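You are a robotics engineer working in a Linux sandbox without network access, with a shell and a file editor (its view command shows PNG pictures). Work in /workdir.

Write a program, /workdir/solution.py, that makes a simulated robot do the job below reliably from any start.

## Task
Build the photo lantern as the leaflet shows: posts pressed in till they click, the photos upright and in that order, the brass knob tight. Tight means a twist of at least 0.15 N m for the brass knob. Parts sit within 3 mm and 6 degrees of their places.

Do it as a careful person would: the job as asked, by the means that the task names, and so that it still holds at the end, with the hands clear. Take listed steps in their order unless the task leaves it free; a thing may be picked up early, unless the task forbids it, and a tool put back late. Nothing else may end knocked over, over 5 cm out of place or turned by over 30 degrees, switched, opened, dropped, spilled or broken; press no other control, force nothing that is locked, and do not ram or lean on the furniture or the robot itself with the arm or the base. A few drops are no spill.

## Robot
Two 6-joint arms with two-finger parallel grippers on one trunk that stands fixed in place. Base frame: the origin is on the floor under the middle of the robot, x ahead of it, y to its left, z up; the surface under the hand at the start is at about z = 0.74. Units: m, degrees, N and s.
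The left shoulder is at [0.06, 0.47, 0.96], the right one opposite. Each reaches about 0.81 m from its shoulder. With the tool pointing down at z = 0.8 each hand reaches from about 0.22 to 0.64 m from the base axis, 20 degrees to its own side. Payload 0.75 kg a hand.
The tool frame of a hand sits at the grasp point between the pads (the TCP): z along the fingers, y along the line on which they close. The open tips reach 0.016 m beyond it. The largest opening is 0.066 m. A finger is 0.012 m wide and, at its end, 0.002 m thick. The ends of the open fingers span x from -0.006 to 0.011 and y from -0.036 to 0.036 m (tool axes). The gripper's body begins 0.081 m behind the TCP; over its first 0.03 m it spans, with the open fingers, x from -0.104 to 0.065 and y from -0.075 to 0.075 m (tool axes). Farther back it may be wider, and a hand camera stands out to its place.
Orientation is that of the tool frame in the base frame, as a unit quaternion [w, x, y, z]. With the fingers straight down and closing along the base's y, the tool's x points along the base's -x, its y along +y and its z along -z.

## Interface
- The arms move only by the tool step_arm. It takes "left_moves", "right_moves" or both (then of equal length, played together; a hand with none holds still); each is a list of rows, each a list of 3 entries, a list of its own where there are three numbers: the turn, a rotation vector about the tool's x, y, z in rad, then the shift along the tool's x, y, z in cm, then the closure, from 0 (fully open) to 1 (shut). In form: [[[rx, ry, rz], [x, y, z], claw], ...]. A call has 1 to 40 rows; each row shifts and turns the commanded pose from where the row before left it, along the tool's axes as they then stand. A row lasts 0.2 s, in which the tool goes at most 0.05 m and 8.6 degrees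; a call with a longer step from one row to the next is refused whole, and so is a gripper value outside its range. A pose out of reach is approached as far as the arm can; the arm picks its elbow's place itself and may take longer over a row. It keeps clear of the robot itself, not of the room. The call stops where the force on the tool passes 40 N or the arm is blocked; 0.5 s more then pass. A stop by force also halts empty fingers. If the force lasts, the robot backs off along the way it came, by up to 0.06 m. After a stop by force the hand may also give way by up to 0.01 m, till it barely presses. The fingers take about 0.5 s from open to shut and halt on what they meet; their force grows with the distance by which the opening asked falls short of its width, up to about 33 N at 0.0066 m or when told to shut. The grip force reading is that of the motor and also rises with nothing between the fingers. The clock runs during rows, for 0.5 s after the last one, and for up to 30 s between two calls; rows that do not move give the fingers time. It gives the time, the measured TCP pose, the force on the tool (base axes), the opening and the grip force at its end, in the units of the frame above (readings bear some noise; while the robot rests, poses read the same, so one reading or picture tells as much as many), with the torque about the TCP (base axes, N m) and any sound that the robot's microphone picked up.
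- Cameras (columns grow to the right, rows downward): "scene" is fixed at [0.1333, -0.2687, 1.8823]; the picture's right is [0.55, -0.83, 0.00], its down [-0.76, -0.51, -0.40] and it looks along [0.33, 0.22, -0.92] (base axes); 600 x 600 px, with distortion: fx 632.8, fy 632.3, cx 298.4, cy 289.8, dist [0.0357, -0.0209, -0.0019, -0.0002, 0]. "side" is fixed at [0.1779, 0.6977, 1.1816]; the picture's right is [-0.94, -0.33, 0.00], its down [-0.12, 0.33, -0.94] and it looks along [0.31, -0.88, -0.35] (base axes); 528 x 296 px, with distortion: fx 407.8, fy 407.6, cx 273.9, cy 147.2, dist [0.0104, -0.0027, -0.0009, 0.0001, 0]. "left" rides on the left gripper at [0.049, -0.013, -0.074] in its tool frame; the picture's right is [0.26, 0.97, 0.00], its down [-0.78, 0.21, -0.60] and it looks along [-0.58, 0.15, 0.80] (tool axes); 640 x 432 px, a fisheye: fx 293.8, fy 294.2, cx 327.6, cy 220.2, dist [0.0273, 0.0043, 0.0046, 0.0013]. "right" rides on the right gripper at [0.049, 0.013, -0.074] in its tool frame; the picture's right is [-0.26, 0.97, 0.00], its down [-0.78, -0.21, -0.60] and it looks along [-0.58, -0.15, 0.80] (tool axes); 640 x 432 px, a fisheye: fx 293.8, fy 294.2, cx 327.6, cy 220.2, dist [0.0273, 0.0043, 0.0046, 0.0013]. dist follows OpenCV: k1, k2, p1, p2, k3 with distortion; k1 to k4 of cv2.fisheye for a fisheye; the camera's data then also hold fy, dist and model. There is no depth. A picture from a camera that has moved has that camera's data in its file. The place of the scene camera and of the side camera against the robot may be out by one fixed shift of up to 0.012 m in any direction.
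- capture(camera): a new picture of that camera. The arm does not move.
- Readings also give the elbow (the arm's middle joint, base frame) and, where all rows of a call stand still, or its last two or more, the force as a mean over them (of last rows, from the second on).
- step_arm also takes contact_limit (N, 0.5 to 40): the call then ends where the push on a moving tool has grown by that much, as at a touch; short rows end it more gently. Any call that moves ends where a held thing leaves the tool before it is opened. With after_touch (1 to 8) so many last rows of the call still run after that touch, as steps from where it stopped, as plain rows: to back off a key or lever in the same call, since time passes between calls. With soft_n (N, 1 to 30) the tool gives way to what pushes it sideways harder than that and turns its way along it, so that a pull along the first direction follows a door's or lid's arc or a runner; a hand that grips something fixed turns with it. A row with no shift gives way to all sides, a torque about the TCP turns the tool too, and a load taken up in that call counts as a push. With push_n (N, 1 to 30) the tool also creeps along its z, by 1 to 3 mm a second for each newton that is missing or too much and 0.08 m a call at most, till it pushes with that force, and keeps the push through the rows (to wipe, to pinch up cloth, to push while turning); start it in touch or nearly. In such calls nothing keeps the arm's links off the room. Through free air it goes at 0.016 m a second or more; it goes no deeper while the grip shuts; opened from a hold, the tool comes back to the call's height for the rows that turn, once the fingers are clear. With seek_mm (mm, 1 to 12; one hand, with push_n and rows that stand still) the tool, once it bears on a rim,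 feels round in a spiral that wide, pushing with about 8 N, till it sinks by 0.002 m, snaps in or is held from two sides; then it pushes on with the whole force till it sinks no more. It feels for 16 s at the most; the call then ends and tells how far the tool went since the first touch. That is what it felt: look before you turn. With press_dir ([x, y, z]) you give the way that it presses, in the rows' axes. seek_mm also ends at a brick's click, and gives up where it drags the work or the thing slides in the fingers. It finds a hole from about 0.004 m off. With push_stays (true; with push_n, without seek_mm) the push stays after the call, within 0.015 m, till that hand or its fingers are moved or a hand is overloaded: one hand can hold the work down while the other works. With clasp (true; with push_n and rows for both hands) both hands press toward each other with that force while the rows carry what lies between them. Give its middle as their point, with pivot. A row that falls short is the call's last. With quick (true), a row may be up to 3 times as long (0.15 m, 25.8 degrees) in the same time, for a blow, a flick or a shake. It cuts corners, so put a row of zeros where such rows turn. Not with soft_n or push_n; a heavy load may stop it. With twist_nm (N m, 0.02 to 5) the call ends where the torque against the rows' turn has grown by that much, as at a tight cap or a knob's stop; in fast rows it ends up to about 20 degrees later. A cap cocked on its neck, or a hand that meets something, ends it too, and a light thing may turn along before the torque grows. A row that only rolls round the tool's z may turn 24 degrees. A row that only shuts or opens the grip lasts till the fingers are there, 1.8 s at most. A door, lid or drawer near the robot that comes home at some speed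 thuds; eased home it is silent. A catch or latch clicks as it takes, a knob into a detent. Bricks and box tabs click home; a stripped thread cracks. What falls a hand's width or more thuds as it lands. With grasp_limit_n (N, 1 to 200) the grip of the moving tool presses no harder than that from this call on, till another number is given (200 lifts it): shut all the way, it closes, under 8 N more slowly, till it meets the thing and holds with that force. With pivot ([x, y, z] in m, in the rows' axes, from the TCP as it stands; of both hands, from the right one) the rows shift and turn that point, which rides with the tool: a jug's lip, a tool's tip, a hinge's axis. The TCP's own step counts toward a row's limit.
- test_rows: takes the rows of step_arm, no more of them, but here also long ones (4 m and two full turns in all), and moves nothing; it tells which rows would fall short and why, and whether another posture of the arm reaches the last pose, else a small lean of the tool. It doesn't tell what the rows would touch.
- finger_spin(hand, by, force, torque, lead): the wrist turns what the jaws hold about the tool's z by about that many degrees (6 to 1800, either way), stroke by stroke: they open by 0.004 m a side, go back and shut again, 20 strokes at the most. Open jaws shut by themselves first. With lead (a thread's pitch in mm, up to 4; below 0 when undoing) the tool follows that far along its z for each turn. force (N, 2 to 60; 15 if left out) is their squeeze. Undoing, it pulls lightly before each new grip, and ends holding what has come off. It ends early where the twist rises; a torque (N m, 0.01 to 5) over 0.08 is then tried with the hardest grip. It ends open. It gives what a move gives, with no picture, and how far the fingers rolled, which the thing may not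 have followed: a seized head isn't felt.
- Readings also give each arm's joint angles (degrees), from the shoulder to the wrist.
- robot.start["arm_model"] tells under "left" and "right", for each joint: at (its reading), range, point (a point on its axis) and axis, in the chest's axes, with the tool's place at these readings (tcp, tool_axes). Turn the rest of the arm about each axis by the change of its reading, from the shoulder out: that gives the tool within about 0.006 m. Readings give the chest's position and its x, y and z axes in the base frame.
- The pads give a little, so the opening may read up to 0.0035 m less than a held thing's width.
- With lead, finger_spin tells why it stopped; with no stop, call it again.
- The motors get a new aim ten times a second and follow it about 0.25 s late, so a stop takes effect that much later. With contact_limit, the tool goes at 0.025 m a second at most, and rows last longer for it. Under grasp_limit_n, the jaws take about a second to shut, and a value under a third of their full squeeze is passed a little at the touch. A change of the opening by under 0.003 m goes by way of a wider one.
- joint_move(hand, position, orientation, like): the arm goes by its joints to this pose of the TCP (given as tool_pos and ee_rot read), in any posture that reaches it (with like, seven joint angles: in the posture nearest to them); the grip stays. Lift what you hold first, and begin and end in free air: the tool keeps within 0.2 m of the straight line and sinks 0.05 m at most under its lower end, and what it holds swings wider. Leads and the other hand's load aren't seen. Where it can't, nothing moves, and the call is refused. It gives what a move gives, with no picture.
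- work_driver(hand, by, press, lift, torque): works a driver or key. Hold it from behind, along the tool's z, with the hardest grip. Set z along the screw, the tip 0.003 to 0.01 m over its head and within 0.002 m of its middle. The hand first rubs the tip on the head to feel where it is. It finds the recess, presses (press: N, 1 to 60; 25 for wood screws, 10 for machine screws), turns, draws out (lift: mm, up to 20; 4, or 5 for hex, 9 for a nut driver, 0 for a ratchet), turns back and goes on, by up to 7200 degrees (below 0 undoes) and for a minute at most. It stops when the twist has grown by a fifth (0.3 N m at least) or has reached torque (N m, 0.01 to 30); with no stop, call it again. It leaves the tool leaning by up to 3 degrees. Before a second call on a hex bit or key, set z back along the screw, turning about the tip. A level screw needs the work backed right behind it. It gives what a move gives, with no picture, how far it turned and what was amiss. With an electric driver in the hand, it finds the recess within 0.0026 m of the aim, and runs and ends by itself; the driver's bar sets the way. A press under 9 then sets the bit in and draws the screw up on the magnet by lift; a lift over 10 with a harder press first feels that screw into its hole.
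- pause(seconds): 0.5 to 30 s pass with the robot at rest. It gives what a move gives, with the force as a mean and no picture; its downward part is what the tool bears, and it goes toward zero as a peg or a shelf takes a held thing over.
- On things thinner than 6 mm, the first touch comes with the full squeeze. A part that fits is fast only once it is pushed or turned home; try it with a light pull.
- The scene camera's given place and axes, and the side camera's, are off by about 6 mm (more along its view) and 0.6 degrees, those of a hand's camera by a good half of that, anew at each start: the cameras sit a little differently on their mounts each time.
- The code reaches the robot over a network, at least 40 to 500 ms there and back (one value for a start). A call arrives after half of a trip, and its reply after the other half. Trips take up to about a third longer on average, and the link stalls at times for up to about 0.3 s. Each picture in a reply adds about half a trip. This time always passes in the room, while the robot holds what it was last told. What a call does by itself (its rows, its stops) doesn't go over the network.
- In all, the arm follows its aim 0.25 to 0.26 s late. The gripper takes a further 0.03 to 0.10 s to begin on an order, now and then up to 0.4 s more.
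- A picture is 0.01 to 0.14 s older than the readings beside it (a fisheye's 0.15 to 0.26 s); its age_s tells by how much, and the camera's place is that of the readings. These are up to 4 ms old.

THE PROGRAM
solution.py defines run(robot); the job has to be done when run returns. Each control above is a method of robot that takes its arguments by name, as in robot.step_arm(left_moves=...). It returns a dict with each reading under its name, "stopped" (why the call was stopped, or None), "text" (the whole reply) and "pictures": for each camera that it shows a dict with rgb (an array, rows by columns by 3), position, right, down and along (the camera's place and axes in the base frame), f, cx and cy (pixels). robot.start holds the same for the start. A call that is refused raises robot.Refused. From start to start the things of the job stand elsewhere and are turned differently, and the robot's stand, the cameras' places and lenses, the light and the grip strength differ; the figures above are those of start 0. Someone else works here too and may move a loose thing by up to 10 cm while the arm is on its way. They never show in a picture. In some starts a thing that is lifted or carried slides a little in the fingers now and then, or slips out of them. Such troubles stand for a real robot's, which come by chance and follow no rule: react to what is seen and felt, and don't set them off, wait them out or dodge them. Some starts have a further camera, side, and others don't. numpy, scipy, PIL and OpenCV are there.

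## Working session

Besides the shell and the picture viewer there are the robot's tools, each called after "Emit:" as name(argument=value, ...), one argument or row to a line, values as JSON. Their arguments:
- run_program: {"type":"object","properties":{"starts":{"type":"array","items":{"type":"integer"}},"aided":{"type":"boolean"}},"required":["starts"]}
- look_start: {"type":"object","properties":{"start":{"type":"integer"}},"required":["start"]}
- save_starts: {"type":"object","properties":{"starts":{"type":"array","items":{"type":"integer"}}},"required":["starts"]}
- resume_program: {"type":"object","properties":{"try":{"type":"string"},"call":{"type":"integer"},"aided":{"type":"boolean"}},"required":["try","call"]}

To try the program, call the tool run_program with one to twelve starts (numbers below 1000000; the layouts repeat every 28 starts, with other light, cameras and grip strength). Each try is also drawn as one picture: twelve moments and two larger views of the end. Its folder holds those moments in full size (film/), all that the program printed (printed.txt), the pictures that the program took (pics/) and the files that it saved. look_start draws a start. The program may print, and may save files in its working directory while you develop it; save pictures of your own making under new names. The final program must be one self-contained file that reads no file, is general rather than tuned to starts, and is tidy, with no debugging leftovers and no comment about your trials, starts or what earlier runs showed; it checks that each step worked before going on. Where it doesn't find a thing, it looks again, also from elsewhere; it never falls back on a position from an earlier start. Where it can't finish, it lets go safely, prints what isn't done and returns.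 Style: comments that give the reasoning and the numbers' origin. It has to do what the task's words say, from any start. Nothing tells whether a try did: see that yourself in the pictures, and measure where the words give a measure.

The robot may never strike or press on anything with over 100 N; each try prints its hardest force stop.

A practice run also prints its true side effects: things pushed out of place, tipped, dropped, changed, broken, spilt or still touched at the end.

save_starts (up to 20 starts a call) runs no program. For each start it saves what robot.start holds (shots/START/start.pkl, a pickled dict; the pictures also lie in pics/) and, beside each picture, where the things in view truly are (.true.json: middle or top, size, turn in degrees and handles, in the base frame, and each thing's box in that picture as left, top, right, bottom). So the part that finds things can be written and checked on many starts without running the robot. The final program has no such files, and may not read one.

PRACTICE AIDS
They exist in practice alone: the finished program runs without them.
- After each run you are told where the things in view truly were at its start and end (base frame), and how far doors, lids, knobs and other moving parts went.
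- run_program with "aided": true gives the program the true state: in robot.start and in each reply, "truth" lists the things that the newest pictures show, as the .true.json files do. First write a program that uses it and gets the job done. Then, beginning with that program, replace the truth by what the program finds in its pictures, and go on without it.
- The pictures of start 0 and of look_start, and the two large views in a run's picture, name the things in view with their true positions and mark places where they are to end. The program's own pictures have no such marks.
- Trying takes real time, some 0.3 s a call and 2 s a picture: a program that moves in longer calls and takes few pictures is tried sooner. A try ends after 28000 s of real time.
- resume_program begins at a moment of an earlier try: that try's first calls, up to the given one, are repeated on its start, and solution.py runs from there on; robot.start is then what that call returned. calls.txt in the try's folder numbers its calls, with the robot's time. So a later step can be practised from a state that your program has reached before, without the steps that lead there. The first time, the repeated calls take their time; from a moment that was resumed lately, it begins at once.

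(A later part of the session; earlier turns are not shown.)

View /workdir/tmp/a.png

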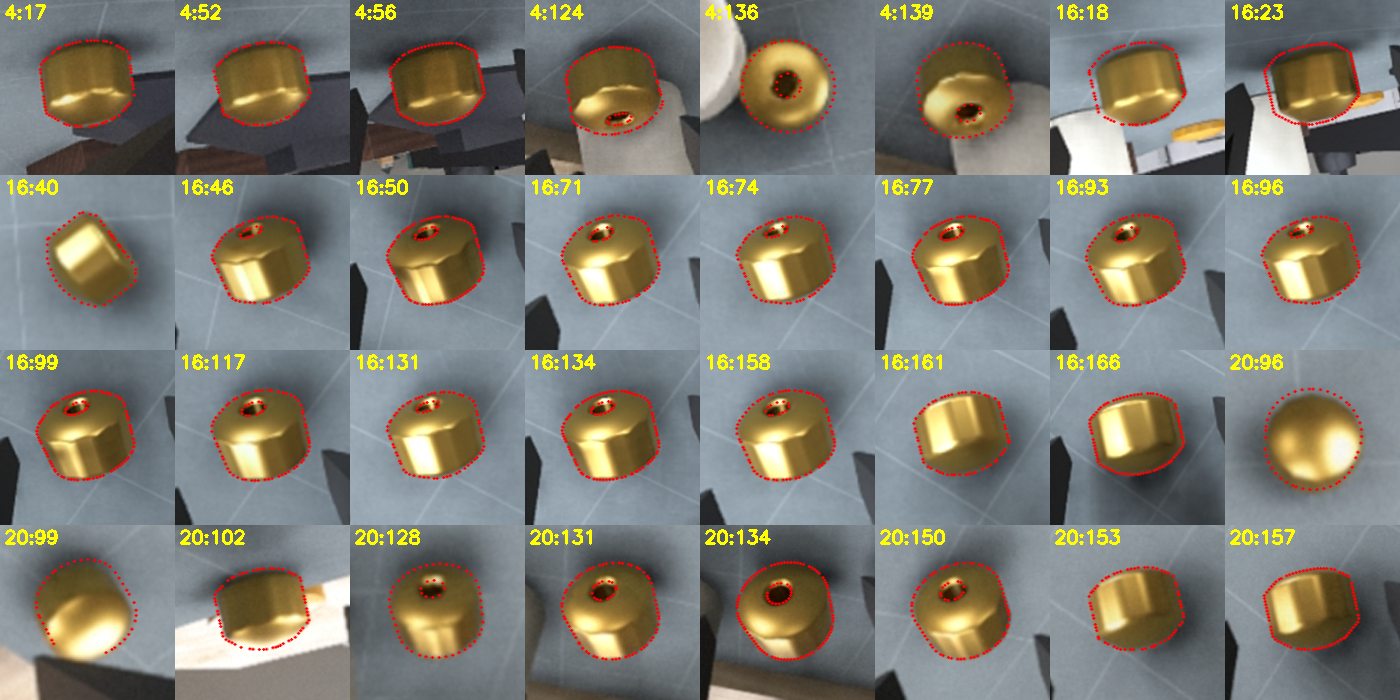

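```bash
cd /workdir && ls && wc -l src/* && cat build.py
```

```text
build.py
dev
pics
runs
shots
solution.py
src
start0
tmp
    89 src/10_geometry.py
   174 src/20_shape.py
   183 src/30_parts.py
   134 src/35_kit.py
   316 src/40_vision.py
   217 src/45_finder.py
   268 src/50_arm.py
   299 src/60_bench.py
   263 src/70_plan.py
   416 src/80_steps.py
  2359 total
import glob,sys,re
s=''.join(open(f).read() for f in sorted(glob.glob('/workdir/src/*.py')))
mode=sys.argv[1] if len(sys.argv)>1 else 'final'
if mode!='final':
    s+='\n\nAIDED = %s\n'%(mode=='aided')+open('/workdir/dev/hook.py').read()+''.join(open(f).read() for f in sys.argv[2:])
else:
    s=re.sub(r'(?m)^ *(note|note_fit|state)\(.*\n','',s)
    s=s.replace('ok = arm.settle','arm.settle').replace('reply = arm.glide','arm.glide')
open('/workdir/solution.py','w').write(s)
print(len(s.split('\n')),'lines')
```

```bash
cd /workdir && cat src/80_steps*
```

```text
# ---------------------------------------------------------------------------
# Handling parts
# ---------------------------------------------------------------------------

FEEL = 6.5  # N; above what the joints' friction shows in the force reading while the hand sinks slowly
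# Where to aim when a part doesn't go in: at the seen place first, then round it by about the error of sight.
AIMS = [np.zeros(3)] * 3 + [MM * point for radius in (0.8, 1.4) for point in ring(radius, 0, sides=5)]


class Handler(Planner):
    def reach_for(self, part, arm, grasp, width):
        """Brings the open fingers round the part, looking at it on the way."""
        def look():
            self.look(arm, part.carrier or part)
            if self.base.lost or (part is self.base and before != [other.lost for other in self.parts]):
                raise Trouble("something has been moved")

        self.park(self.other(arm))
        before = [other.lost for other in self.parts]
        self.travel(arm, part.pose @ grasp @ pose(-part.approach * Z), width)
        look()
        arm.settle(part.pose @ grasp @ pose(-part.approach * Z), TIP, 2 * MM, 5 * MM, 2 * DEG, 4)
        arm.glide(shifted(part.pose @ grasp, 3 * MM * Z), contact_limit=TOUCH)
        look()
        arm.settle(part.pose @ grasp, TIP, 0.8 * MM, 1 * MM)

    @staticmethod
    def close_on(part, arm):
        arm.set_width(0)
        note("   width", arm.width)
        if not arm.grips(part):
            part.carrier, part.own = None, part.pose
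            part.lost = part.fallen = True
            raise Trouble(f"the fingers didn't close on the {part.name}")

    def take(self, part, arm, grasp):
        note("TAKE", part.name, arm and (arm.side, round(180 - tilt_of(grasp) / DEG)), self.robot.n)
        self.reach_for(part, arm, grasp, opening(part))
        self.close_on(part, arm)
        arm.load, arm.grip, arm.clicked = part, inverse(arm.tool) @ part.pose, False
        part.cov = spread(1, 1.5)  # closing fingers shift it a little
        if norm(self.off_seat(part)[:2]) > 20 * MM and (part in self.strewn or not part.fallen):
            part.source = part.pose

    def lift(self, arm):
        """Draws the held part straight out of its hole, slot or seat."""
        part = arm.load
        out = part.pose[:3, 2] if tilt_of(part.pose) < 5 * DEG else Z
        arm.glide(shifted(arm.tool, self.lift_for(part) * out), 5 * MM)
        self.look(arm)

    @staticmethod
    def sink(arm, place, to, push):
        """Lowers the held part to a height over a place. Returns whether it got there with less than that push (N).

        The force reads about 2 N on the way down, and 2 to 4 N more for each millimetre that the hand stays behind.
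        """
        asked = height = arm.load.pose[2, 3] - place[2, 3]
        while height > to and not (arm.clicked and arm.load.name == "post"):
            asked = min(asked, height) - np.clip(height - max(to, 0) - 4 * MM, 3 * MM, 15 * MM)
            reply = arm.glide(shifted(place, asked * Z) @ inverse(arm.grip), GENTLE, free=False)
            height = arm.load.pose[2, 3] - place[2, 3]
            state("sink %.1f" % (asked / MM), arm, place, reply)
            behind = (height - asked) / MM
            if np.clip(arm.force[2], behind, 5 * behind) > push:
                return False
        return True

    def inspect(self, arm, wanted, in_doubt=False):
        """A look at the held part. A hand sees its photo only edge-on, so then the other hand looks too."""
        self.look(arm, wanted)
        if in_doubt or arm.load in self.photos:
            with contextlib.suppress(Trouble):
                self.close_up(arm.load, [self.other(arm)], 0.26)

    def skim(self, arm, tool):
        """Carries the held part toward that pose as far as it can stay low: a short fall does little harm."""
        level = gap(tool, arm.tool) * (1, 1, 0, 0, 0, 0)
        start = shifted(arm.tool, (45 * MM - self.height(arm.load)) * Z)
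        for far in np.arange(norm(level) - 0.1, 0.05, -0.015):
            near = nudged(start, level * far / norm(level))
            if arm.strain(near) < MARGINAL and self.room(arm, near, arm.width, q=arm.solve(near)[0]) >= ROOM:
                return self.travel(arm, near)

    def bring(self, arm, goal, entry, clear):
        """Carries the held part over its goal (a stand-in) and feels it in. Returns how far it may drop."""
        part = arm.load
        cost, way, drop = self.best_end(arm, part, inverse(arm.grip), goal.pose, clear)
        note("BRING", part.name, round(cost, 2), drop)
        if cost == np.inf:
            raise Trouble(f"the {part.name} can't be brought there as it is held")
        goal.own = goal.own @ way

        def over(height, aside=0):
            """The tool's pose for that height, and the part's foot in the tool's frame."""
            return shifted(goal.pose, height * Z + aside) @ inverse(arm.grip), carry(arm.grip, part.shape.box[0][2] * Z)

        if part in self.strewn and goal.carrier:
            self.skim(arm, over(clear)[0])
        self.travel(arm, over(clear)[0])
        self.inspect(arm, goal.carrier)
        if arm.strain(over(entry)[0]) == np.inf:
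            raise Trouble(f"the {part.name} has turned in the fingers")
        arm.settle(*over(clear), 2 * MM, 5 * MM, 2 * DEG, 6)
        for misses, aside in enumerate(AIMS):
            arm.glide(over(max(entry + 4 * MM, drop), aside)[0], 5 * MM)
            if not entry:
                return drop
            self.inspect(arm, goal.carrier, misses > 1)
            ok = arm.settle(*over(entry + 2 * MM, aside), 0.5 * MM, 1 * MM, 0.6 * DEG)
            state("settled %s" % ok, arm, goal.pose)
            if part is self.knob:  # its thread carries it till it is turned
                return drop
            if self.sink(arm, shifted(goal.pose, aside), max(entry - 5 * MM, 0.4 * entry), FEEL):
                return drop
        self.base.lost = True  # a wide part hides the lantern
        raise Trouble(f"the {part.name} doesn't go in")

    @staticmethod
    def release(part, arm):
        arm.load = None
        arm.relax()
        arm.set_width(part.width + LOOSE)
        arm.glide(arm.tool @ pose(-part.approach * Z))

    def put_down(self, arm, place):
        """On the board or table, or back into the rack or a stand."""
        part = arm.load
        slotted = part not in self.strewn and tilt_of(place) < 10 * DEG
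        goal = part.at(place)
        drop = self.bring(arm, goal, TENON * MM * slotted, LIFT) * (not slotted)
        self.sink(arm, goal.pose, drop or -8 * MM, FEEL)
        if part.pose[2, 3] > place[2, 3] + drop + 7 * MM:
            raise Trouble(f"something is under the {part.name}")
        arm.load, part.pose = None, pose((*part.pose[:2, 3], place[2, 3]), goal.pose[:3, :3])
        part.cov = loosely(place) / 4 + part.stir
        self.release(part, arm)
        self.look(arm, part)

    def put_aside(self, part, path):
        """Moves the part to a handier place, off the base's path. Returns whether there is one."""
        place = self.best_place(part, path)
        if place is not None:
            self.relay(part, place)
        return place is not None

    def relay(self, part, place):
        note("MOVE", part.name, (part.pose[:3, 3] / MM).round(), (place[:3, 3] / MM).round(), round(tilt_of(part.pose) / DEG), round(tilt_of(place) / DEG))
        arm, grasp = self.choose(part, self.takes(part) + self.ends(part, place))
        self.take(part, arm, grasp)
        self.lift(arm)
        self.put_down(arm, place)

    def stand_up(self, part):
        for _ in range(3):
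            if part.toppled and part.tipping_holds and (place := self.best_tipping(part)) is not None:
                self.relay(part, place)
        if part.toppled:
            raise Trouble(f"the {part.name} has fallen over and can't be stood up")

    def free_hands(self):
        """After trouble: puts back what a hand still holds, and takes the hands out from between things."""
        for arm in self.arms:
            arm.call("pause", seconds=0.5)
            part = arm.load
            if part and part is not self.base:
                if arm.grips(part):
                    self.lift(arm)
                    self.put_down(arm, part.source)
                    continue
                # It has slipped out. Till it is found, the hands keep clear of the place below.
                arm.load, part.lost, part.fallen = None, True, True
                part.pose = laid(part.shape, part.pose, self.board) if part in self.strewn else part.source
            if arm.claw == 1:
                arm.load = None
                arm.set_width(arm.width + LOOSE)
            if self.room(arm, arm.tool, arm.width, q=arm.q) < ROOM:
                arm.glide(arm.tool @ pose(-45 * MM * Z))
        self.level_base()

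    def level_base(self):
        if not self.base.lost:
            self.base.pose = upright(*self.base.pose[:2, 3], BOARD_Z, yaw_of(self.base.pose))
            self.base.cov = loosely(self.base.pose) / 16


# ---------------------------------------------------------------------------
# The leaflet's steps
# ---------------------------------------------------------------------------

ROLL = 140 * DEG   # the wrist rolls this far either way in a stroke on the knob
PITCH = 1 * MM     # of the stud's thread
TIGHT = 0.205      # N m as read: the 0.15 asked for, the wrist's friction of 0.03, and the reading's noise
ATTEMPTS = 10


class Builder(Handler):
    def place_base(self):
        """Slides the base, which is too heavy to carry by one side, to where both hands can work on it."""
        path, blockers = self.plan_slide()
        for part in blockers:
            if not self.put_aside(part, path):
                raise Trouble(f"the {part.name} is in the base's way")
        if norm(gap(path[-1], path[0])) > MM:
            self.slide(path)
        cost, first_side = self.photo_cost(self.base.pose, self.takes_when_due(self.photos))
        if cost == np.inf:
            raise Trouble("the base isn't within reach of both hands")
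        # The corners farthest from the arm come first, so that the hand never reaches over a post.
        arm = min(self.arms, key=lambda arm: norm(arm.shoulder - self.posts[0].middle))
        corners = np.array(square(CORNER, BASE_TOP)) * MM
        self.give_seats(corners[np.argsort(-norm(carry(self.base.pose, corners) - arm.shoulder))], first_side)
        for part in self.strewn:  # a part close to the base may be out of reach once the lantern has grown
            with self.when_due(part, self.base.pose):
                later, ends = self.takes(part), self.ends(part)
            if min(routes(later, ends)) > routes(self.takes(part), ends)[1] + 1:
                self.put_aside(part, [self.base.pose])

    def slide(self, path):
        arm, grasp = self.sliding_grasp(path)
        self.take(self.base, arm, grasp)
        arm.glide(path[len(path) // 2] @ inverse(arm.grip), 5 * MM, free=False)
        lead, most = np.zeros(6), np.array([20 * MM, 20 * MM, 0, 0, 0, 8 * DEG])
        for _ in range(4):  # the soft arm trails its command under the drag, so the command has to lead
            arm.glide(nudged(path[-1], lead) @ inverse(arm.grip), 5 * MM, rest=1, free=False)
            self.base.cov = loosely(path[-1]) / 2 + STANDING
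            self.look(arm)
            miss = gap(path[-1], self.base.pose)
            note("   slid", miss[:3] / MM, miss[3:] / DEG, arm.force)
            if norm(miss[:2]) < 4 * MM and abs(miss[5]) < 2 * DEG:
                break
            lead = np.clip(lead + miss, -most, most)
        arm.load = None
        self.level_base()
        self.release(self.base, arm)
        self.look(arm, self.base)

    def fit(self, part):
        if part.lost:
            raise Trouble(f"the {part.name} is nowhere to be seen")
        if self.seated(part):  # it has fallen into its place
            return self.build_in(part, self.landing(part))
        self.stand_up(part)
        takes, ends = self.takes(part), self.ends(part)
        for _ in range(2 * (part in self.strewn)):
            if np.argmin(routes(takes, ends)) and self.put_aside(part, [self.base.pose]):
                takes = self.takes(part)
        arm, grasp = self.choose(part, takes + ends)
        note("PART", part.name, round((takes + ends).min(), 2))
        self.take(part, arm, grasp)
        self.lift(arm)
        goal = part.at(part.seat)
        goal.carrier = self.base
        drop = self.bring(arm, goal, part.entry, part.clear)
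        if part in self.posts:
            self.press_home(arm, goal)
        elif part is self.knob:
            self.start_thread(arm, goal)
        else:
            self.set_in(arm, goal, drop)

    def seated(self, part):
        """Whether the part is seen in its seat. Its top is what a camera sees best."""
        top = part.shape.box[1][2] * Z
        off = carry(part.pose, top) - carry(self.landing(part), top)
        note("SEATED", off / MM, round(tilt_of(part.pose) / DEG, 1)) if norm(off) < .02 else None
        if part is self.knob:  # nowhere but on the stud could it stay up there
            return norm(off) < 8 * MM and not part.toppled
        return part not in self.posts and norm(off[:2]) < 4.5 * MM and off[2] < 2.5 * MM and tilt_of(part.pose) < 4 * DEG

    def build_in(self, part, at=None):
        """From now on the part rides on the base: in its seat, or at that pose."""
        for arm in self.arms:
            arm.load = None
        part.carrier, part.lost = self.base, False
        part.own = part.seat if at is None else inverse(self.base.pose) @ at

    def press_home(self, arm, goal):
        post = arm.load
        self.sink(arm, goal.pose, -8 * MM, 25)  # it clicks at about 12 N
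        if not arm.clicked:
            raise Trouble("the post didn't click")
        self.build_in(post)
        self.release(post, arm)

    def set_in(self, arm, goal, drop):
        """Lowers the part till it rests, and sees that it is home, before and after letting go."""
        part = arm.load
        for push in (FEEL, 2 * FEEL, 3 * FEEL):
            if self.sink(arm, goal.pose, drop or -8 * MM, push) and not drop:
                self.base.lost = True
                raise Trouble(f"nothing carries the {part.name}")
            arm.relax()
            self.inspect(arm, self.base)
            if self.off_seat(part)[2] < drop + 2.5 * MM or tilt_of(part.pose) > 4 * DEG:  # askew, it would only jam
                break
        if self.off_seat(part)[2] > drop + 2.5 * MM:
            raise Trouble(f"the {part.name} sticks")
        expected = goal.pose, spread((1, 1, 1 + drop / MM / 2), 1)
        arm.load, (part.pose, part.cov) = None, expected
        self.release(part, arm)
        self.look(arm, part)
        if not self.seated(part):  # from where it shows better
            part.pose, part.cov = expected
            self.close_up(part, [self.other(arm)])
        if not self.seated(part):
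            raise Trouble(f"the {part.name} isn't in its seat")
        self.build_in(part)

    # -- The knob. The fingertips are 4 mm off the tool's axis, so the hand circles round the stud as it rolls.

    def rolled(self, arm, grasp, roll, press=0.0):
        """The tool's pose at the knob with the wrist at that roll."""
        at = shifted(self.knob.pose, -press * Z)
        return at @ upright(0, 0, 0, arm.solve(at @ grasp)[0][5] - roll) @ grasp

    def roll_to(self, arm, grasp, end, press=0.0, **options):
        rolls = np.linspace(arm.q[5], end, int(abs(end - arm.q[5]) / (8 * DEG)) + 2)[1:]
        arm.play([arm.solve(self.rolled(arm, grasp, roll, press))[0] for roll in rolls], free=not press, **options)

    def stroke(self, arm, grasp):
        """Turns the knob clockwise as far as the wrist goes. Returns whether it has come tight."""
        start, snug = arm.q[5], False
        try:
            self.roll_to(arm, grasp, ROLL, 1.5 * MM, twist_nm=0.11)
        except Trouble as stop:
            snug = "torque grew" in str(stop)
            if not snug:
                raise
        height = self.off_seat(self.knob)[2] - PITCH * (arm.q[5] - start) / (2 * np.pi)
        self.knob.own = shifted(self.knob.seat, max(height, 0) * Z)
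        note("   #%d stroke" % self.robot.n, round(height / MM, 1), round(arm.q[5] / DEG), snug, arm.torque, arm.force)
        # Once snug, the twist grows by 0.004 N m a degree, till the fingers slip. One reading may be chance.
        firm, end = 0, min(arm.q[5] + 120 * DEG, ROLL + 20 * DEG)
        while snug and firm < 3 and arm.q[5] < end:
            self.roll_to(arm, grasp, arm.q[5] + 6 * DEG, 0.2 * MM, rest=3)
            firm += arm.torque[2] > TIGHT
            note("   twist", arm.torque[2])
        return firm == 3

    def start_thread(self, arm, goal):
        """Sets the knob on the stud with the wrist wound back, so that the thread has caught when the fingers open."""
        knob, grasp = self.knob, inverse(arm.grip)
        self.roll_to(arm, grasp, -ROLL)
        self.look(arm, self.base)
        place, grasp = upright(*goal.pose[:3, 3], yaw_of(knob.pose)), inverse(arm.grip)
        ok = arm.settle(shifted(place, (knob.entry + 2 * MM) * Z) @ grasp, arm.grip[:3, 3], 0.5 * MM, 1 * MM, 0.6 * DEG, 16)
        state("settled %s" % ok, arm, place)
        self.sink(arm, place, knob.entry / 2, FEEL)
        self.build_in(knob, self.landing(knob))
        self.stroke(arm, grasp)
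        self.release(knob, arm)

    def tighten(self):
        knob, grasp, width = self.knob, self.knob.holds[0].tool, self.knob.width + 12 * MM
        arm, _ = self.choose(knob, self.ends(knob))
        self.reach_for(knob, arm, inverse(knob.pose) @ self.rolled(arm, grasp, -ROLL), width)
        for _ in range(12):  # its 6 mm of thread take eight strokes
            self.close_on(knob, arm)
            self.tight = self.stroke(arm, grasp)
            if self.tight:
                return self.release(knob, arm)
            arm.relax()
            arm.set_width(width)
            self.roll_to(arm, grasp, -ROLL)
            self.look(arm, self.base)
            arm.settle(self.rolled(arm, grasp, -ROLL), TIP, 1 * MM, 1.5 * MM, tries=4)
        raise Trouble("the knob doesn't come tight")

    # -- The whole job

    def give_up(self):
        """Puts down what is held, as near to a support as the hand gets, and takes the hands away."""
        with contextlib.suppress(*self.troubles):
            self.free_hands()
        for arm in self.arms:
            if part := arm.load:
                with contextlib.suppress(*self.troubles):
                    self.sink(arm, laid(part.shape, part.pose, self.board), -8 * MM, FEEL)
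                with contextlib.suppress(*self.troubles):
                    self.release(part, arm)

    def build(self):
        """Always works on the first step that isn't done. After trouble it begins anew, with empty hands."""
        steps = [("find the kit", self.survey, None), ("bring the base within reach", self.place_base, None)]
        steps += [(f"fit the {part.name}", functools.partial(self.fit, part), part) for part in self.parts[1:]]
        steps.append(("tighten the knob", self.tighten, None))
        done, failures, troubled = set(), collections.Counter(), False
        while open_steps := [(name, step) for name, step, part in steps if not (part.carrier if part else step in done)]:
            name, step = open_steps[0]
            if failures[step] == ATTEMPTS:
                self.give_up()
                break
            try:
                if troubled:
                    self.free_hands()
                if done and any(part.lost for part in self.parts):
                    self.search()
                step()
                done.add(step)
                troubled = False
            except self.troubles as trouble:
                note("TROUBLE", self.robot.n, name, trouble)
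                print(f"{name}: {trouble}")
                failures[step] += 1
                troubled = True
        for arm in self.arms:
            with contextlib.suppress(*self.troubles):
                self.park(arm)
        print("Not done: " + ", ".join(name for name, _ in open_steps) if open_steps else "The lantern is built.")


def run(robot):
    Builder(robot).build()
```

```bash
cd /workdir && cat src/10* src/20* src/30* src/35*
```

```text
import collections
import contextlib
import copy
import functools
import itertools

import cv2
import numpy as np
from scipy.spatial import ConvexHull, cKDTree
from scipy.spatial.transform import Rotation

MM = 1e-3
DEG = np.pi / 180
X, Y, Z = np.eye(3)


# ---------------------------------------------------------------------------
# Rigid motions. Poses are 4 x 4 matrices; a small change of a pose is six
# numbers: a shift and a turn about the pose's own origin, in the outer axes.
# ---------------------------------------------------------------------------

def turn(vector):
    """The rotation matrix of a rotation vector."""
    return cv2.Rodrigues(np.asarray(vector, float))[0]


def turn_vector(matrix):
    return Rotation.from_matrix(matrix).as_rotvec()


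def pose(place=(0, 0, 0), axes=np.eye(3)):
    out = np.eye(4)
    out[:3, :3], out[:3, 3] = axes, place
    return out


def upright(x, y, z, yaw=0.0):
    return pose((x, y, z), turn(yaw * Z))


def inverse(a):
    return pose(-a[:3, :3].T @ a[:3, 3], a[:3, :3].T)


def carry(a, points):
    return points @ a[:3, :3].T + a[:3, 3]


def nudged(a, change):
    return pose(a[:3, 3] + change[:3], turn(change[3:]) @ a[:3, :3])


def shifted(a, shift):
    return pose(a[:3, 3] + shift, a[:3, :3])


def gap(a, b):
    """The change that takes pose b to pose a."""
    return np.r_[a[:3, 3] - b[:3, 3], turn_vector(a[:3, :3] @ b[:3, :3].T)]


def yaw_of(a):
    return np.arctan2(a[1, 0] - a[0, 1], a[0, 0] + a[1, 1])


def tilt_of(a):
    return np.arccos(np.clip(a[2, 2], -1, 1))


def wrap(angle, period=2 * np.pi):
    return (angle + period / 2) % period - period / 2


def norm(v):
    return np.linalg.norm(v, axis=-1)


def spread(mm, degrees):
    """A pose covariance from standard deviations (one number, or one an axis)."""
    return np.diag(np.r_[np.ones(3) * mm * MM, np.ones(3) * degrees * DEG] ** 2)


def both(axes):
    """Turns the shift and the turn of a change into other axes."""
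    return np.kron(np.eye(2), axes)


def turned_cov(cov, axes):
    return both(axes) @ cov @ both(axes).T


# ---------------------------------------------------------------------------
# Shapes: the edges that a thing shows in a picture, and convex solids that
# hide edges and that the hands have to keep clear of. Built in millimetres.
# ---------------------------------------------------------------------------

STEP, LINE, HOLE = 0, 1, 2  # any change of colour; a pale printed line; a rim that is dark inside


class Solid:
    def __init__(self, corners):
        self.corners = np.asarray(corners, float)
        hull = ConvexHull(self.corners)
        self.planes = np.unique(hull.equations.round(6), axis=0)
        self.middle = (self.corners.min(0) + self.corners.max(0)) / 2
        self.radius = norm(self.corners - self.middle).max()
        ends = self.corners[np.c_[hull.simplices.ravel(), np.roll(hull.simplices, 1, 1).ravel()]]
        self.skin = np.concatenate([np.linspace(a, b, int(norm(b - a) / (8 * MM)) + 2) for a, b in ends])

    def hides(self, eye, points, margin):
        """Which of the lines of sight from eye to points pass through the solid, grown by margin."""
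        outside = self.planes[:, :3] @ eye + self.planes[:, 3] - margin
        rate = (points - eye) @ self.planes[:, :3].T + 1e-12
        cross = -outside / rate
        enter = np.where(rate < 0, cross, 0).max(1)
        leave = np.where(rate > 0, cross, 1).min(1)
        return np.maximum(enter, 0) < np.minimum(leave, 1)

    def clearance(self, points):
        """Distance to the farthest face plane: never more than the true distance."""
        return (points @ self.planes[:, :3].T + self.planes[:, 3]).max(-1)


def square(half, z, x=0.0, y=0.0, half_y=None):
    a, b = half, half if half_y is None else half_y
    return [(x - a, y - b, z), (x + a, y - b, z), (x + a, y + b, z), (x - a, y + b, z)]


def ring(radius, z, x=0.0, y=0.0, sides=24):
    a = np.arange(sides) * 2 * np.pi / sides
    return list(np.c_[x + radius * np.cos(a), y + radius * np.sin(a), np.full(sides, z)])


class Shape:
    def __init__(self):
        # A row of edges: point (3), direction (3), length stood for, kind, number of the edge.
        self.edges = np.zeros((0, 9))
        self.cones, self.rims, self.solids = [], [], []

    def _edge(self, points, directions, length, kind):
        number = self.edges[-1, 8] + 1 if len(self.edges) else 0
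        rest = np.tile([length * MM, kind, number], (len(points), 1))
        self.edges = np.r_[self.edges, np.c_[points * MM, directions, rest]]

    def line(self, a, b, kind=STEP, pitch=1.0):
        a, b = np.array(a, float), np.array(b, float)
        length = norm(b - a)
        n = max(2, round(length / pitch))
        share = (np.arange(n)[:, None] + 0.5) / n
        self._edge(a + share * (b - a), np.tile((b - a) / length, (n, 1)), length / n, kind)

    def loop(self, corners, kind=STEP, pitch=1.0):
        for a, b in zip(corners, corners[1:] + corners[:1]):
            self.line(a, b, kind, pitch)

    def circle(self, radius, z, x=0.0, y=0.0, kind=STEP):
        n = max(16, round(2 * np.pi * radius))
        points = np.array(ring(radius, z, x, y, n))
        self._edge(points, np.cross(Z, points - (x, y, z)) / radius, 2 * np.pi * radius / n, kind)

    def solid(self, corners):
        self.solids.append(Solid(np.array(corners) * MM))

    def block(self, foot, top, pitch=1.0):
        """A solid between two outlines, with all its edges."""
        self.loop(foot, pitch=pitch)
        self.loop(top, pitch=pitch)
        for a, b in zip(foot, top):
            self.line(a, b, pitch=pitch)
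        self.solid(foot + top)

    def cone(self, r0, z0, r1, z1):
        """A round piece on the z axis. Its outline depends on where it is seen from."""
        self.cones.append(np.array([r0, z0, r1, z1]) * MM)
        self.solid(ring(r0, z0) + ring(r1, z1))

    def lathe(self, *profile):
        """A polished round piece, from pairs of radius and height. It shows no edges but its outline."""
        for a, b in zip(profile, profile[1:]):
            self.cone(*a, *b)
        closed = np.array([(0, profile[0][1]), *profile, (0, profile[-1][1])]) * MM
        self.rims += zip(closed, closed[1:], closed[2:])

    def skin(self):
        """Points all over the solids, thinned out to one in 4 mm; corners come first."""
        points = np.concatenate([s.corners for s in self.solids] + [s.skin for s in self.solids])
        return points[np.unique(np.floor(points / (4 * MM)), axis=0, return_index=True)[1]]

    def box(self):
        return self.skin.min(0), self.skin.max(0)

    def core(self):
        """Points well inside: from whichever side, their pixels show the thing's colour."""
        low, high = self.box
        points = np.random.default_rng(0).uniform(low, high, (4000, 3))
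        depth = -np.min([s.clearance(points) for s in self.solids], 0)
        return points[depth > min(0.4 * depth.max(), 3 * MM)][:40]

    def clearance(self, points, enough):
        points = points[((points > self.box[0] - enough) & (points < self.box[1] + enough)).all(1)]
        return min(s.clearance(points).min(initial=enough) for s in self.solids) if len(points) else enough

    def seen_from(self, eye):
        """All edge rows, with the outlines of the round pieces for this eye."""
        rows = [self.edges]
        x, y, z = eye
        for r0, z0, r1, z1 in self.cones:
            ratio = (r0 + (r1 - r0) * (z - z0) / (z1 - z0)) / (np.hypot(x, y) + 1e-9)
            for side in (-1, 1) if abs(ratio) < 1 else ():
                angle = np.arctan2(y, x) + side * np.arccos(ratio)
                out = np.array([np.cos(angle), np.sin(angle), 0])
                a, b = r0 * out + z0 * Z, r1 * out + z1 * Z
                n = max(1, round(norm(b - a) / MM))
                rest = np.r_[(b - a) / norm(b - a), norm(b - a) / n, STEP, 5000 + side * (not self.rims)]
                rows.append(np.c_[a + (np.arange(n)[:, None] + 0.5) / n * (b - a), np.tile(rest, (n, 1))])
        for below, (r, height), above in self.rims:  # a rim is outline where just one of its two faces is in sight
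            out = np.array(ring(1, 0, sides=round(2 * np.pi * r / MM)))
            facing = [(out @ eye - r) * (z1 - height) - (z - height) * (r1 - r) for r1, z1 in (below, above)]
            out = out[facing[0] * facing[1] > 0]
            rows.append(np.c_[r * out + height * Z, np.cross(Z, out), np.tile([MM, STEP, 5000], (len(out), 1))])
        return np.concatenate(rows)


class Thing:
    """A shape at a pose, with the covariance of that pose. It may ride on another thing, its carrier."""

    def __init__(self, name, shape, at, cov=None, margin=-0.3 * MM):
        self.name, self.shape, self.own, self.cov, self.carrier = name, shape, at, cov, None
        self.margin = margin  # below zero, so that a solid doesn't hide the edges on its own skin

    @property
    def pose(self):
        return self.carrier.pose @ self.own if self.carrier else self.own

    @pose.setter
    def pose(self, at):
        self.own = inverse(self.carrier.pose) @ at if self.carrier else at

    @property
    def middle(self):
        return carry(self.pose, sum(self.shape.box) / 2)

    @property
    def radius(self):
        return norm(self.shape.box[1] - self.shape.box[0]) / 2

    def at(self, other_pose, margin=None):
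        """A stand-in for this thing at another pose."""
        return Thing(self.name, self.shape, other_pose, self.cov, self.margin if margin is None else margin)

    def overlaps(self, other):
        return other.shape.clearance(carry(inverse(other.pose) @ self.pose, self.shape.core), 0) < 0

    def distance(self, other, enough):
        """How far the two are apart (below zero if they overlap), counted up to enough."""
        if norm(self.middle - other.middle) > self.radius + other.radius + enough:
            return enough
        between = inverse(other.pose) @ self.pose
        return min(other.shape.clearance(carry(between, self.shape.skin), enough),
                   self.shape.clearance(carry(inverse(between), other.shape.skin), enough))


# ---------------------------------------------------------------------------
# The kit and the hand. Sizes are in millimetres, measured in close-up pictures.
# A part's origin lies under its middle, on the face that it rests on when built in.
# ---------------------------------------------------------------------------

TABLE_Z = 0.74                  # m, as the task says
BOARD_Z = TABLE_Z + 9 * MM      # the top of the project board
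BOARD_HALF = (174.3, 349.5)
RACK_PLACES = [(135, y, 13.8) for y in (-125, -185, -245, -305)]
STAND_PLACES = [(x, y, 0) for x in (25.2, 140.2) for y in (150, 275)]

CORNER = 45         # from the lantern's axis to a post's, along either side
BASE_TOP = 30
RECESS_FLOOR = 25
TENON = 13          # a post's square foot
POST_TOP = 102
PEG_TOP = 111
DECK_TOP = 10
BLOCK_TOP = 43
STUD_TOP = 62
ROOF_TOP = 34
COWL_TOP = 12


def board_shape():
    shape = Shape()
    shape.loop(square(BOARD_HALF[0], 0, half_y=BOARD_HALF[1]), pitch=2)
    for x in range(-150, 151, 50):
        shape.line((x, -325, 0), (x, 325, 0), LINE, 2)
    for y in range(-325, 326, 50):
        shape.line((-150, y, 0), (150, y, 0), LINE, 2)
    shape.block(square(16, 0, 135, -215, 110), square(16, 13.7, 135, -215, 110))
    for x, y, _ in STAND_PLACES:
        shape.block(square(11, 0, x, y, 46), square(11, 13.7, x, y, 46))
    return shape


def leaflet_shape():
    """A card that leans back on a foot."""
    shape = Shape()
    front = [(-95, -210, 10), (-95, 210, 10), (60, 210, 265), (60, -210, 265)]
    shape.loop(front, pitch=3)
    shape.solid(front + square(97, 0, half_y=210))
    return shape


def base_shape():
    shape = Shape()
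    shape.block(square(60, 0), square(60, BASE_TOP))
    for x, y, _ in square(CORNER, 0):
        shape.loop(square(6, BASE_TOP, x, y), HOLE)
    shape.circle(21, BASE_TOP)
    return shape


def post_shape():
    shape = Shape()
    half, groove, core = 9.9, 2.7, 5.4
    outline = []
    for quarter in range(4):
        axes = turn(quarter * 90 * DEG * Z)
        outline += [axes @ (x, y, 0) for x, y in
                    ((half, -groove), (core, -groove), (core, groove), (half, groove), (half, half))]
        shape.solid([axes @ corner for corner in itertools.product((groove, half), (groove, half), (0, POST_TOP))])
        for foot in (outline[-5], outline[-2], outline[-1]):
            shape.line(foot, foot + POST_TOP * Z)
    shape.solid(square(core, 0) + square(core, POST_TOP))
    shape.loop(outline)
    shape.loop([corner + POST_TOP * Z for corner in outline])
    shape.cone(3, POST_TOP, 3, 108)
    shape.cone(3, 108, 1.9, PEG_TOP)
    shape.circle(1.9, PEG_TOP)
    shape.block(square(5.6, 0.3 - TENON), square(5.6, 0))
    return shape


def photo_shape():
    shape = Shape()
    shape.block(square(2, 0, half_y=39), square(2, 100, half_y=39))
    for x in (-2, 2):  # the picture is printed on both faces
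        shape.loop([(x, -26.4, 12.4), (x, 26.4, 12.4), (x, 26.4, 87.6), (x, -26.4, 87.6)])
    return shape


def votive_shape():
    shape = Shape()
    shape.cone(19.9, 0, 19.9, 47.5)
    shape.circle(19.9, 0)
    shape.circle(19.9, 47.5)
    shape.cone(2, 47, 3.8, 53)
    shape.cone(3.8, 53, 0.8, 66)
    return shape


def deck_shape():
    shape = Shape()
    shape.block(square(60, 0), square(60, DECK_TOP - 0.3))
    for x, y, _ in square(CORNER, 0):
        shape.circle(3.5, DECK_TOP - 0.3, x, y, HOLE)
    shape.block(square(10, DECK_TOP), square(10, 41))
    shape.solid(square(10, 41) + square(8.7, BLOCK_TOP))
    shape.loop(square(8.7, BLOCK_TOP))
    shape.cone(2.9, BLOCK_TOP, 2.9, STUD_TOP)
    shape.circle(2.9, STUD_TOP)
    return shape


def roof_shape():
    shape = Shape()
    shape.block(square(52, 0), square(52, 3))
    shape.block(square(19, 22), square(19, ROOF_TOP))
    for a, b in zip(square(52, 3), square(19, 22)):
        shape.line(a, b)
    shape.solid(square(52, 3) + square(19, 22))
    shape.loop(square(10.6, ROOF_TOP), HOLE)
    return shape


def cowl_shape():
    shape = Shape()
    shape.cone(25.9, 0, 25.9, 7.9)
    shape.cone(25.9, 7.9, 3.3, COWL_TOP)
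    shape.circle(25.9, 0)
    shape.circle(25.9, 7.9)
    shape.circle(3.3, COWL_TOP, kind=HOLE)
    shape.circle(3.3, 0, kind=HOLE)
    return shape


def knob_shape():
    shape = Shape()
    shape.lathe((4, 0), (12.8, 3.3), (12.8, 16), (8, 19.4), (2.5, 21))
    shape.circle(3.4, 0, kind=HOLE)
    return shape


def finger_shape(side):
    """In the tool's axes, with y counted from the finger's tip outward."""
    def points(*rows):
        return [(x, side * y, z) for x, y, z in rows]

    shape = Shape()
    near, far, back = (9, 0, 16), (-1, 0, 16), (9, 1.5, 16)
    near_root, far_root, back_root = (19.2, 6.1, -38.5), (-25.2, 6.5, -53), (19.6, 24.4, -37)
    window = (3.7, 1.6, 1.9), (-16, 6.8, -55)
    for edge in ((near, far), (near, near_root), (far, far_root), (back, back_root), window):
        shape.line(*points(*edge))
    shape.solid(points(near, far, back, (-1, 1.5, 16), near_root, far_root, back_root, (-25.2, 26, -53),
                       (-22, 8, -60), (20, 8, -60), (20, 28, -60)))
    knuckle = ((20, -38), (26, -42), (28.5, -47), (27.5, -53), (21, -59))
    shape.solid(points(*[(x, y, z) for x, z in knuckle for y in (7, 13 - z / 4)]))
    shape.solid(points(*itertools.product((-34, 21), (7.5, 28), (-54, -85))))
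    return shape


def palm_shape():
    """The gripper's body, its camera, the bracket opposite and the wrist, within the task's bounds."""
    shape = Shape()
    shape.solid(square(32, -81, half_y=75) + square(32, -111, half_y=75))
    shape.solid(square(15, -66, 47, 0, 28) + square(17, -81, 49, 0, 28) + square(17, -104, 49, 0, 28))
    shape.solid(square(36, -88, -68, 0, 28) + square(36, -150, -68, 0, 28))
    shape.solid(ring(42, -111, sides=8) + ring(42, -240, sides=8))
    return shape


def link_shape():
    """The upper arm or the forearm, along z."""
    shape = Shape()
    shape.solid(ring(48, -40, sides=6) + ring(48, 330, sides=6))
    return shape


def trunk_shape():
    """The slab that carries both arms, seen from midway between the shoulders."""
    shape = Shape()
    shape.solid(square(135, -115, half_y=620) + square(135, -220, half_y=620))
    return shape


FINGERS = {side: finger_shape(side) for side in (-1, 1)}
PALM, LINK = palm_shape(), link_shape()


DOWN = np.diag([-1.0, 1, -1])  # the tool's axes with the fingers straight down
TIP = np.array([4, 0, 16]) * MM  # between the fingers' ends, which are what touches a part
LYING = spread((0.3, 0.3, 0.03), (0.03, 0.03, 0.2))  # what a part that lies flat may have stirred between two looks
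STANDING = spread((0.2, 0.2, 0.05), 0.15)            # the same for one that stands loose in a hole or slot
SEEN = 0.33  # the share of a thing's edges that a picture meets: 0.5 to 0.8 where it is, under 0.3 where it isn't
ENOUGH = 36  # marks on edges; fewer than these may meet edges or miss them by chance
SIDES = [upright(0, 0, 0, i * 90 * DEG) @ pose((CORNER * MM, 0, BASE_TOP * MM)) for i in range(4)]

# Each part's tones less the board's (see tones), and how much they vary, from pictures under many lights.
WOOD = (-0.05, 0.4, 0.015), (0.35, 0.1, 0.025)  # the table and the floor
WALNUT = (-0.6, 0.5, -0.07), (0.35, 0.13, 0.04)
TONES = {"base": WALNUT, "deck": WALNUT, "post": ((-0.95, 0.52, -0.06), (0.4, 0.13, 0.04)),
         "roof": ((-0.7, 0.03, -0.055), (0.3, 0.08, 0.025)), "votive": ((0.35, 0.18, 0.0), (0.3, 0.11, 0.04)),
         "cowl": ((0.2, 0.85, 0.19), (0.3, 0.4, 0.11)), "knob": ((-0.05, 0.83, 0.18), (0.4, 0.3, 0.07)),
         "green photo": ((-0.36, 0.28, 0.3), (0.3, 0.25, 0.17)), "blue photo": ((-0.3, -0.35, -0.06), (0.3, 0.3, 0.04)),
         "orange photo": ((-0.35, 0.85, -0.01), (0.3, 0.35, 0.05)), "white photo": ((0.1, 0.12, -0.02), (0.3, 0.08, 0.025))}


class Hold:
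    """A way to hold a part: the fingertips at a point (mm), the hand leaning back from it by pitch (degrees)."""

    def __init__(self, point, pitch, cost, heading=0):
        axes = turn(heading * DEG * Z) @ turn(-pitch * DEG * Y) @ DOWN
        self.tool, self.cost = pose(np.array(point) * MM, axes) @ pose(-TIP), cost


def low_hold(lowest, pitch, x=0.0, y=0.0):
    """A hold in which the lower corner of the 10 mm wide fingertip is at this height."""
    return Hold((x, y, lowest + 5 * abs(np.sin(pitch * DEG))), pitch, pitch / 60)


class Part(Thing):
    def __init__(self, name, shape, width, ways, holds, level=0, entry=0, clear=0):
        """width: between the fingers. ways: in how many ways round it looks the same. level: its seat's height.

        It first meets the lantern at entry over its seat, and can come in from the side at clear. All in mm.
        """
        super().__init__(name, shape, np.eye(4), spread(1, 1))
        self.width, self.entry, self.clear = width * MM, entry * MM, clear * MM
        self.upright_holds = self.fitting_holds = holds
        self.tipping_holds = []  # to stand it up again
        self.turns = np.array([upright(0, 0, 0, i * 2 * np.pi / ways) for i in range(ways)])
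        self.seat = pose(level * MM * Z)  # its pose against the base when built in
        self.tone, self.stir, self.faint = TONES[name], LYING, SEEN
        self.approach = 50 * MM  # the hand comes and goes this far along its fingers
        self.drops = (0.0,)      # heights over its seat at which it may be let go
        self.tilts = (0,)        # at which it can come to rest (degrees)
        self.waist = 0.0         # the middle of its widest piece
        self.lost = True         # not seen yet, or no longer seen where it was
        self.fallen = False      # it has slipped out of a hand or isn't seen upright, so it may lie in any way
        self.trusted = False     # it has been missed though it was there, so a mere glance doesn't count against it
        self.source = None       # where it last stood

    @property
    def toppled(self):
        return tilt_of(self.pose) > 45 * DEG

    @property
    def holds(self):
        return self.toppled and self.tipping_holds or self.upright_holds

    def may_topple(self, tilts, waist):
        """A hand that works at the board can lean by 55 degrees one way and by 44 the other: enough to tip a part over."""
        self.tilts, self.waist = tilts, waist * MM
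        self.tipping_holds = [Hold((2 * np.sign(p), 0, waist), p, 0) for p in (50, -38, 142, -130, 90, 115, -65)]

    def lies(self):
        """Its axes for all the ways in which it may lie loose."""
        standing = np.arange(0, 360 / len(self.turns), 7.5) if len(self.turns) <= 4 else [0]
        return [tipped(yaw, tilt) for tilt in (self.tilts if self.fallen else [0])
                for yaw in (range(0, 360, 15) if tilt % 180 else standing)]


def tipped(yaw, tilt):
    return turn(yaw * DEG * Z) @ turn(tilt * DEG * Y)


class Kit:
    def __init__(self):
        self.board = Thing("board", board_shape(), np.eye(4))
        self.leaflet = Thing("leaflet", leaflet_shape(), np.eye(4))
        leans = 0, 10, 20, 30, 40, 48, 55  # flatter still, and the hand's camera would touch the board
        # Every hold is as deep as there is room for, so that a part that slides a little stays in the hand.
        # The base is wider than the hand opens: one finger goes into its recess, the other outside.
        self.base = Part("base", base_shape(), 39, 4,
                         [low_hold(RECESS_FLOOR + 0.5, p, 2, y) for p in leans[1:] for y in (-40.5, 40.5)])
        # A hand that leans by about 30 degrees sees the foot of the post that it holds.
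        holds, shape = [Hold((0, 0, 72), p, ((p - 27) / 15) ** 2) for p in range(20, 55, 5)], post_shape()
        self.posts = [Part("post", shape, 20, 4, holds, BASE_TOP, TENON, TENON + 15) for _ in RACK_PLACES]
        holds = [low_hold(31, 5.5, 0.3), low_hold(34, 72)] + [low_hold(22, p) for p in (0, 15, 30, 45, 60)]
        self.votive = Part("votive", votive_shape(), 40, 24, holds, RECESS_FLOOR, BASE_TOP - RECESS_FLOOR, PEG_TOP + 16)
        self.votive.fitting_holds = holds[:1]  # only so do the fingers pass between the posts
        # A far photo needs a flat hand near its corner. That hand would meet the posts, so it lets go early.
        holds = [Hold((0, 6, z), p, (p / 50) ** 2 + (z - 76) / 8, 90)
                 for p, z in ((10, 76), (17, 76), (24, 76), (31, 76), (38, 82), (45, 88))]
        holds += [Hold((0, -aside, 88), p, (p / 50) ** 2 + aside / 12 + 3, 90) for aside in (12, 24) for p in (45, 55, 65)]
        shape = photo_shape()
        self.photos = [Part(colour + " photo", shape, 4, 2, holds, BASE_TOP, POST_TOP, PEG_TOP + 12)
                       for colour in ("green", "blue", "orange", "white")]  # in the leaflet's order
        level = BASE_TOP + POST_TOP
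        holds = [low_hold(16, p) for p in leans]
        self.deck = Part("deck", deck_shape(), 20, 4, holds, level, PEG_TOP - POST_TOP, 25)
        level, stud = level + DECK_TOP, STUD_TOP - DECK_TOP  # how far the stud still stands out
        holds = [low_hold(23.2, p) for p in leans]
        self.roof = Part("roof", roof_shape(), 38, 4, holds, level, BLOCK_TOP - DECK_TOP, stud + 14)
        level, stud = level + ROOF_TOP, stud - ROOF_TOP
        self.cowl = Part("cowl", cowl_shape(), 50.5, 24, [low_hold(1.8, p) for p in leans], level, stud, stud + 14)
        level, stud = level + COWL_TOP, stud - COWL_TOP
        self.knob = Part("knob", knob_shape(), 25, 24, [low_hold(2.5, p) for p in leans], level, stud, stud + 14)
        self.knob.fitting_holds = self.knob.upright_holds[:1]  # only an upright hand can roll it round
        self.knob.approach = 33 * MM  # up there, every millimetre of reach counts

        for part in self.posts + self.photos:
            part.stir = STANDING
        for photo in self.photos:
            photo.drops = 0.0, 20 * MM  # the grooves guide it
        for post in self.posts:
            post.may_topple((0, 90), 62)
        self.votive.may_topple((0, 90), 24)
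        self.cowl.may_topple((0, 90, 180), 4)
        self.knob.may_topple((0, 90, 180), 9.7)
        self.cowl.drops = 0.0, 12 * MM
        self.cowl.faint = self.knob.faint = 0.24  # polished brass has soft edges
        self.parts = [self.base, *self.posts, self.votive, *self.photos, self.deck, self.roof, self.cowl, self.knob]
        self.strewn = [self.deck, self.roof, self.cowl, self.knob, self.votive]  # these have no stand or rack

    def give_seats(self, corners, first_side):
        """The photos follow each other anticlockwise, seen from above."""
        for post, corner in zip(self.posts, corners):
            post.seat = pose(corner)
        for i, photo in enumerate(self.photos):
            photo.seat = SIDES[(first_side + i) % 4]
```

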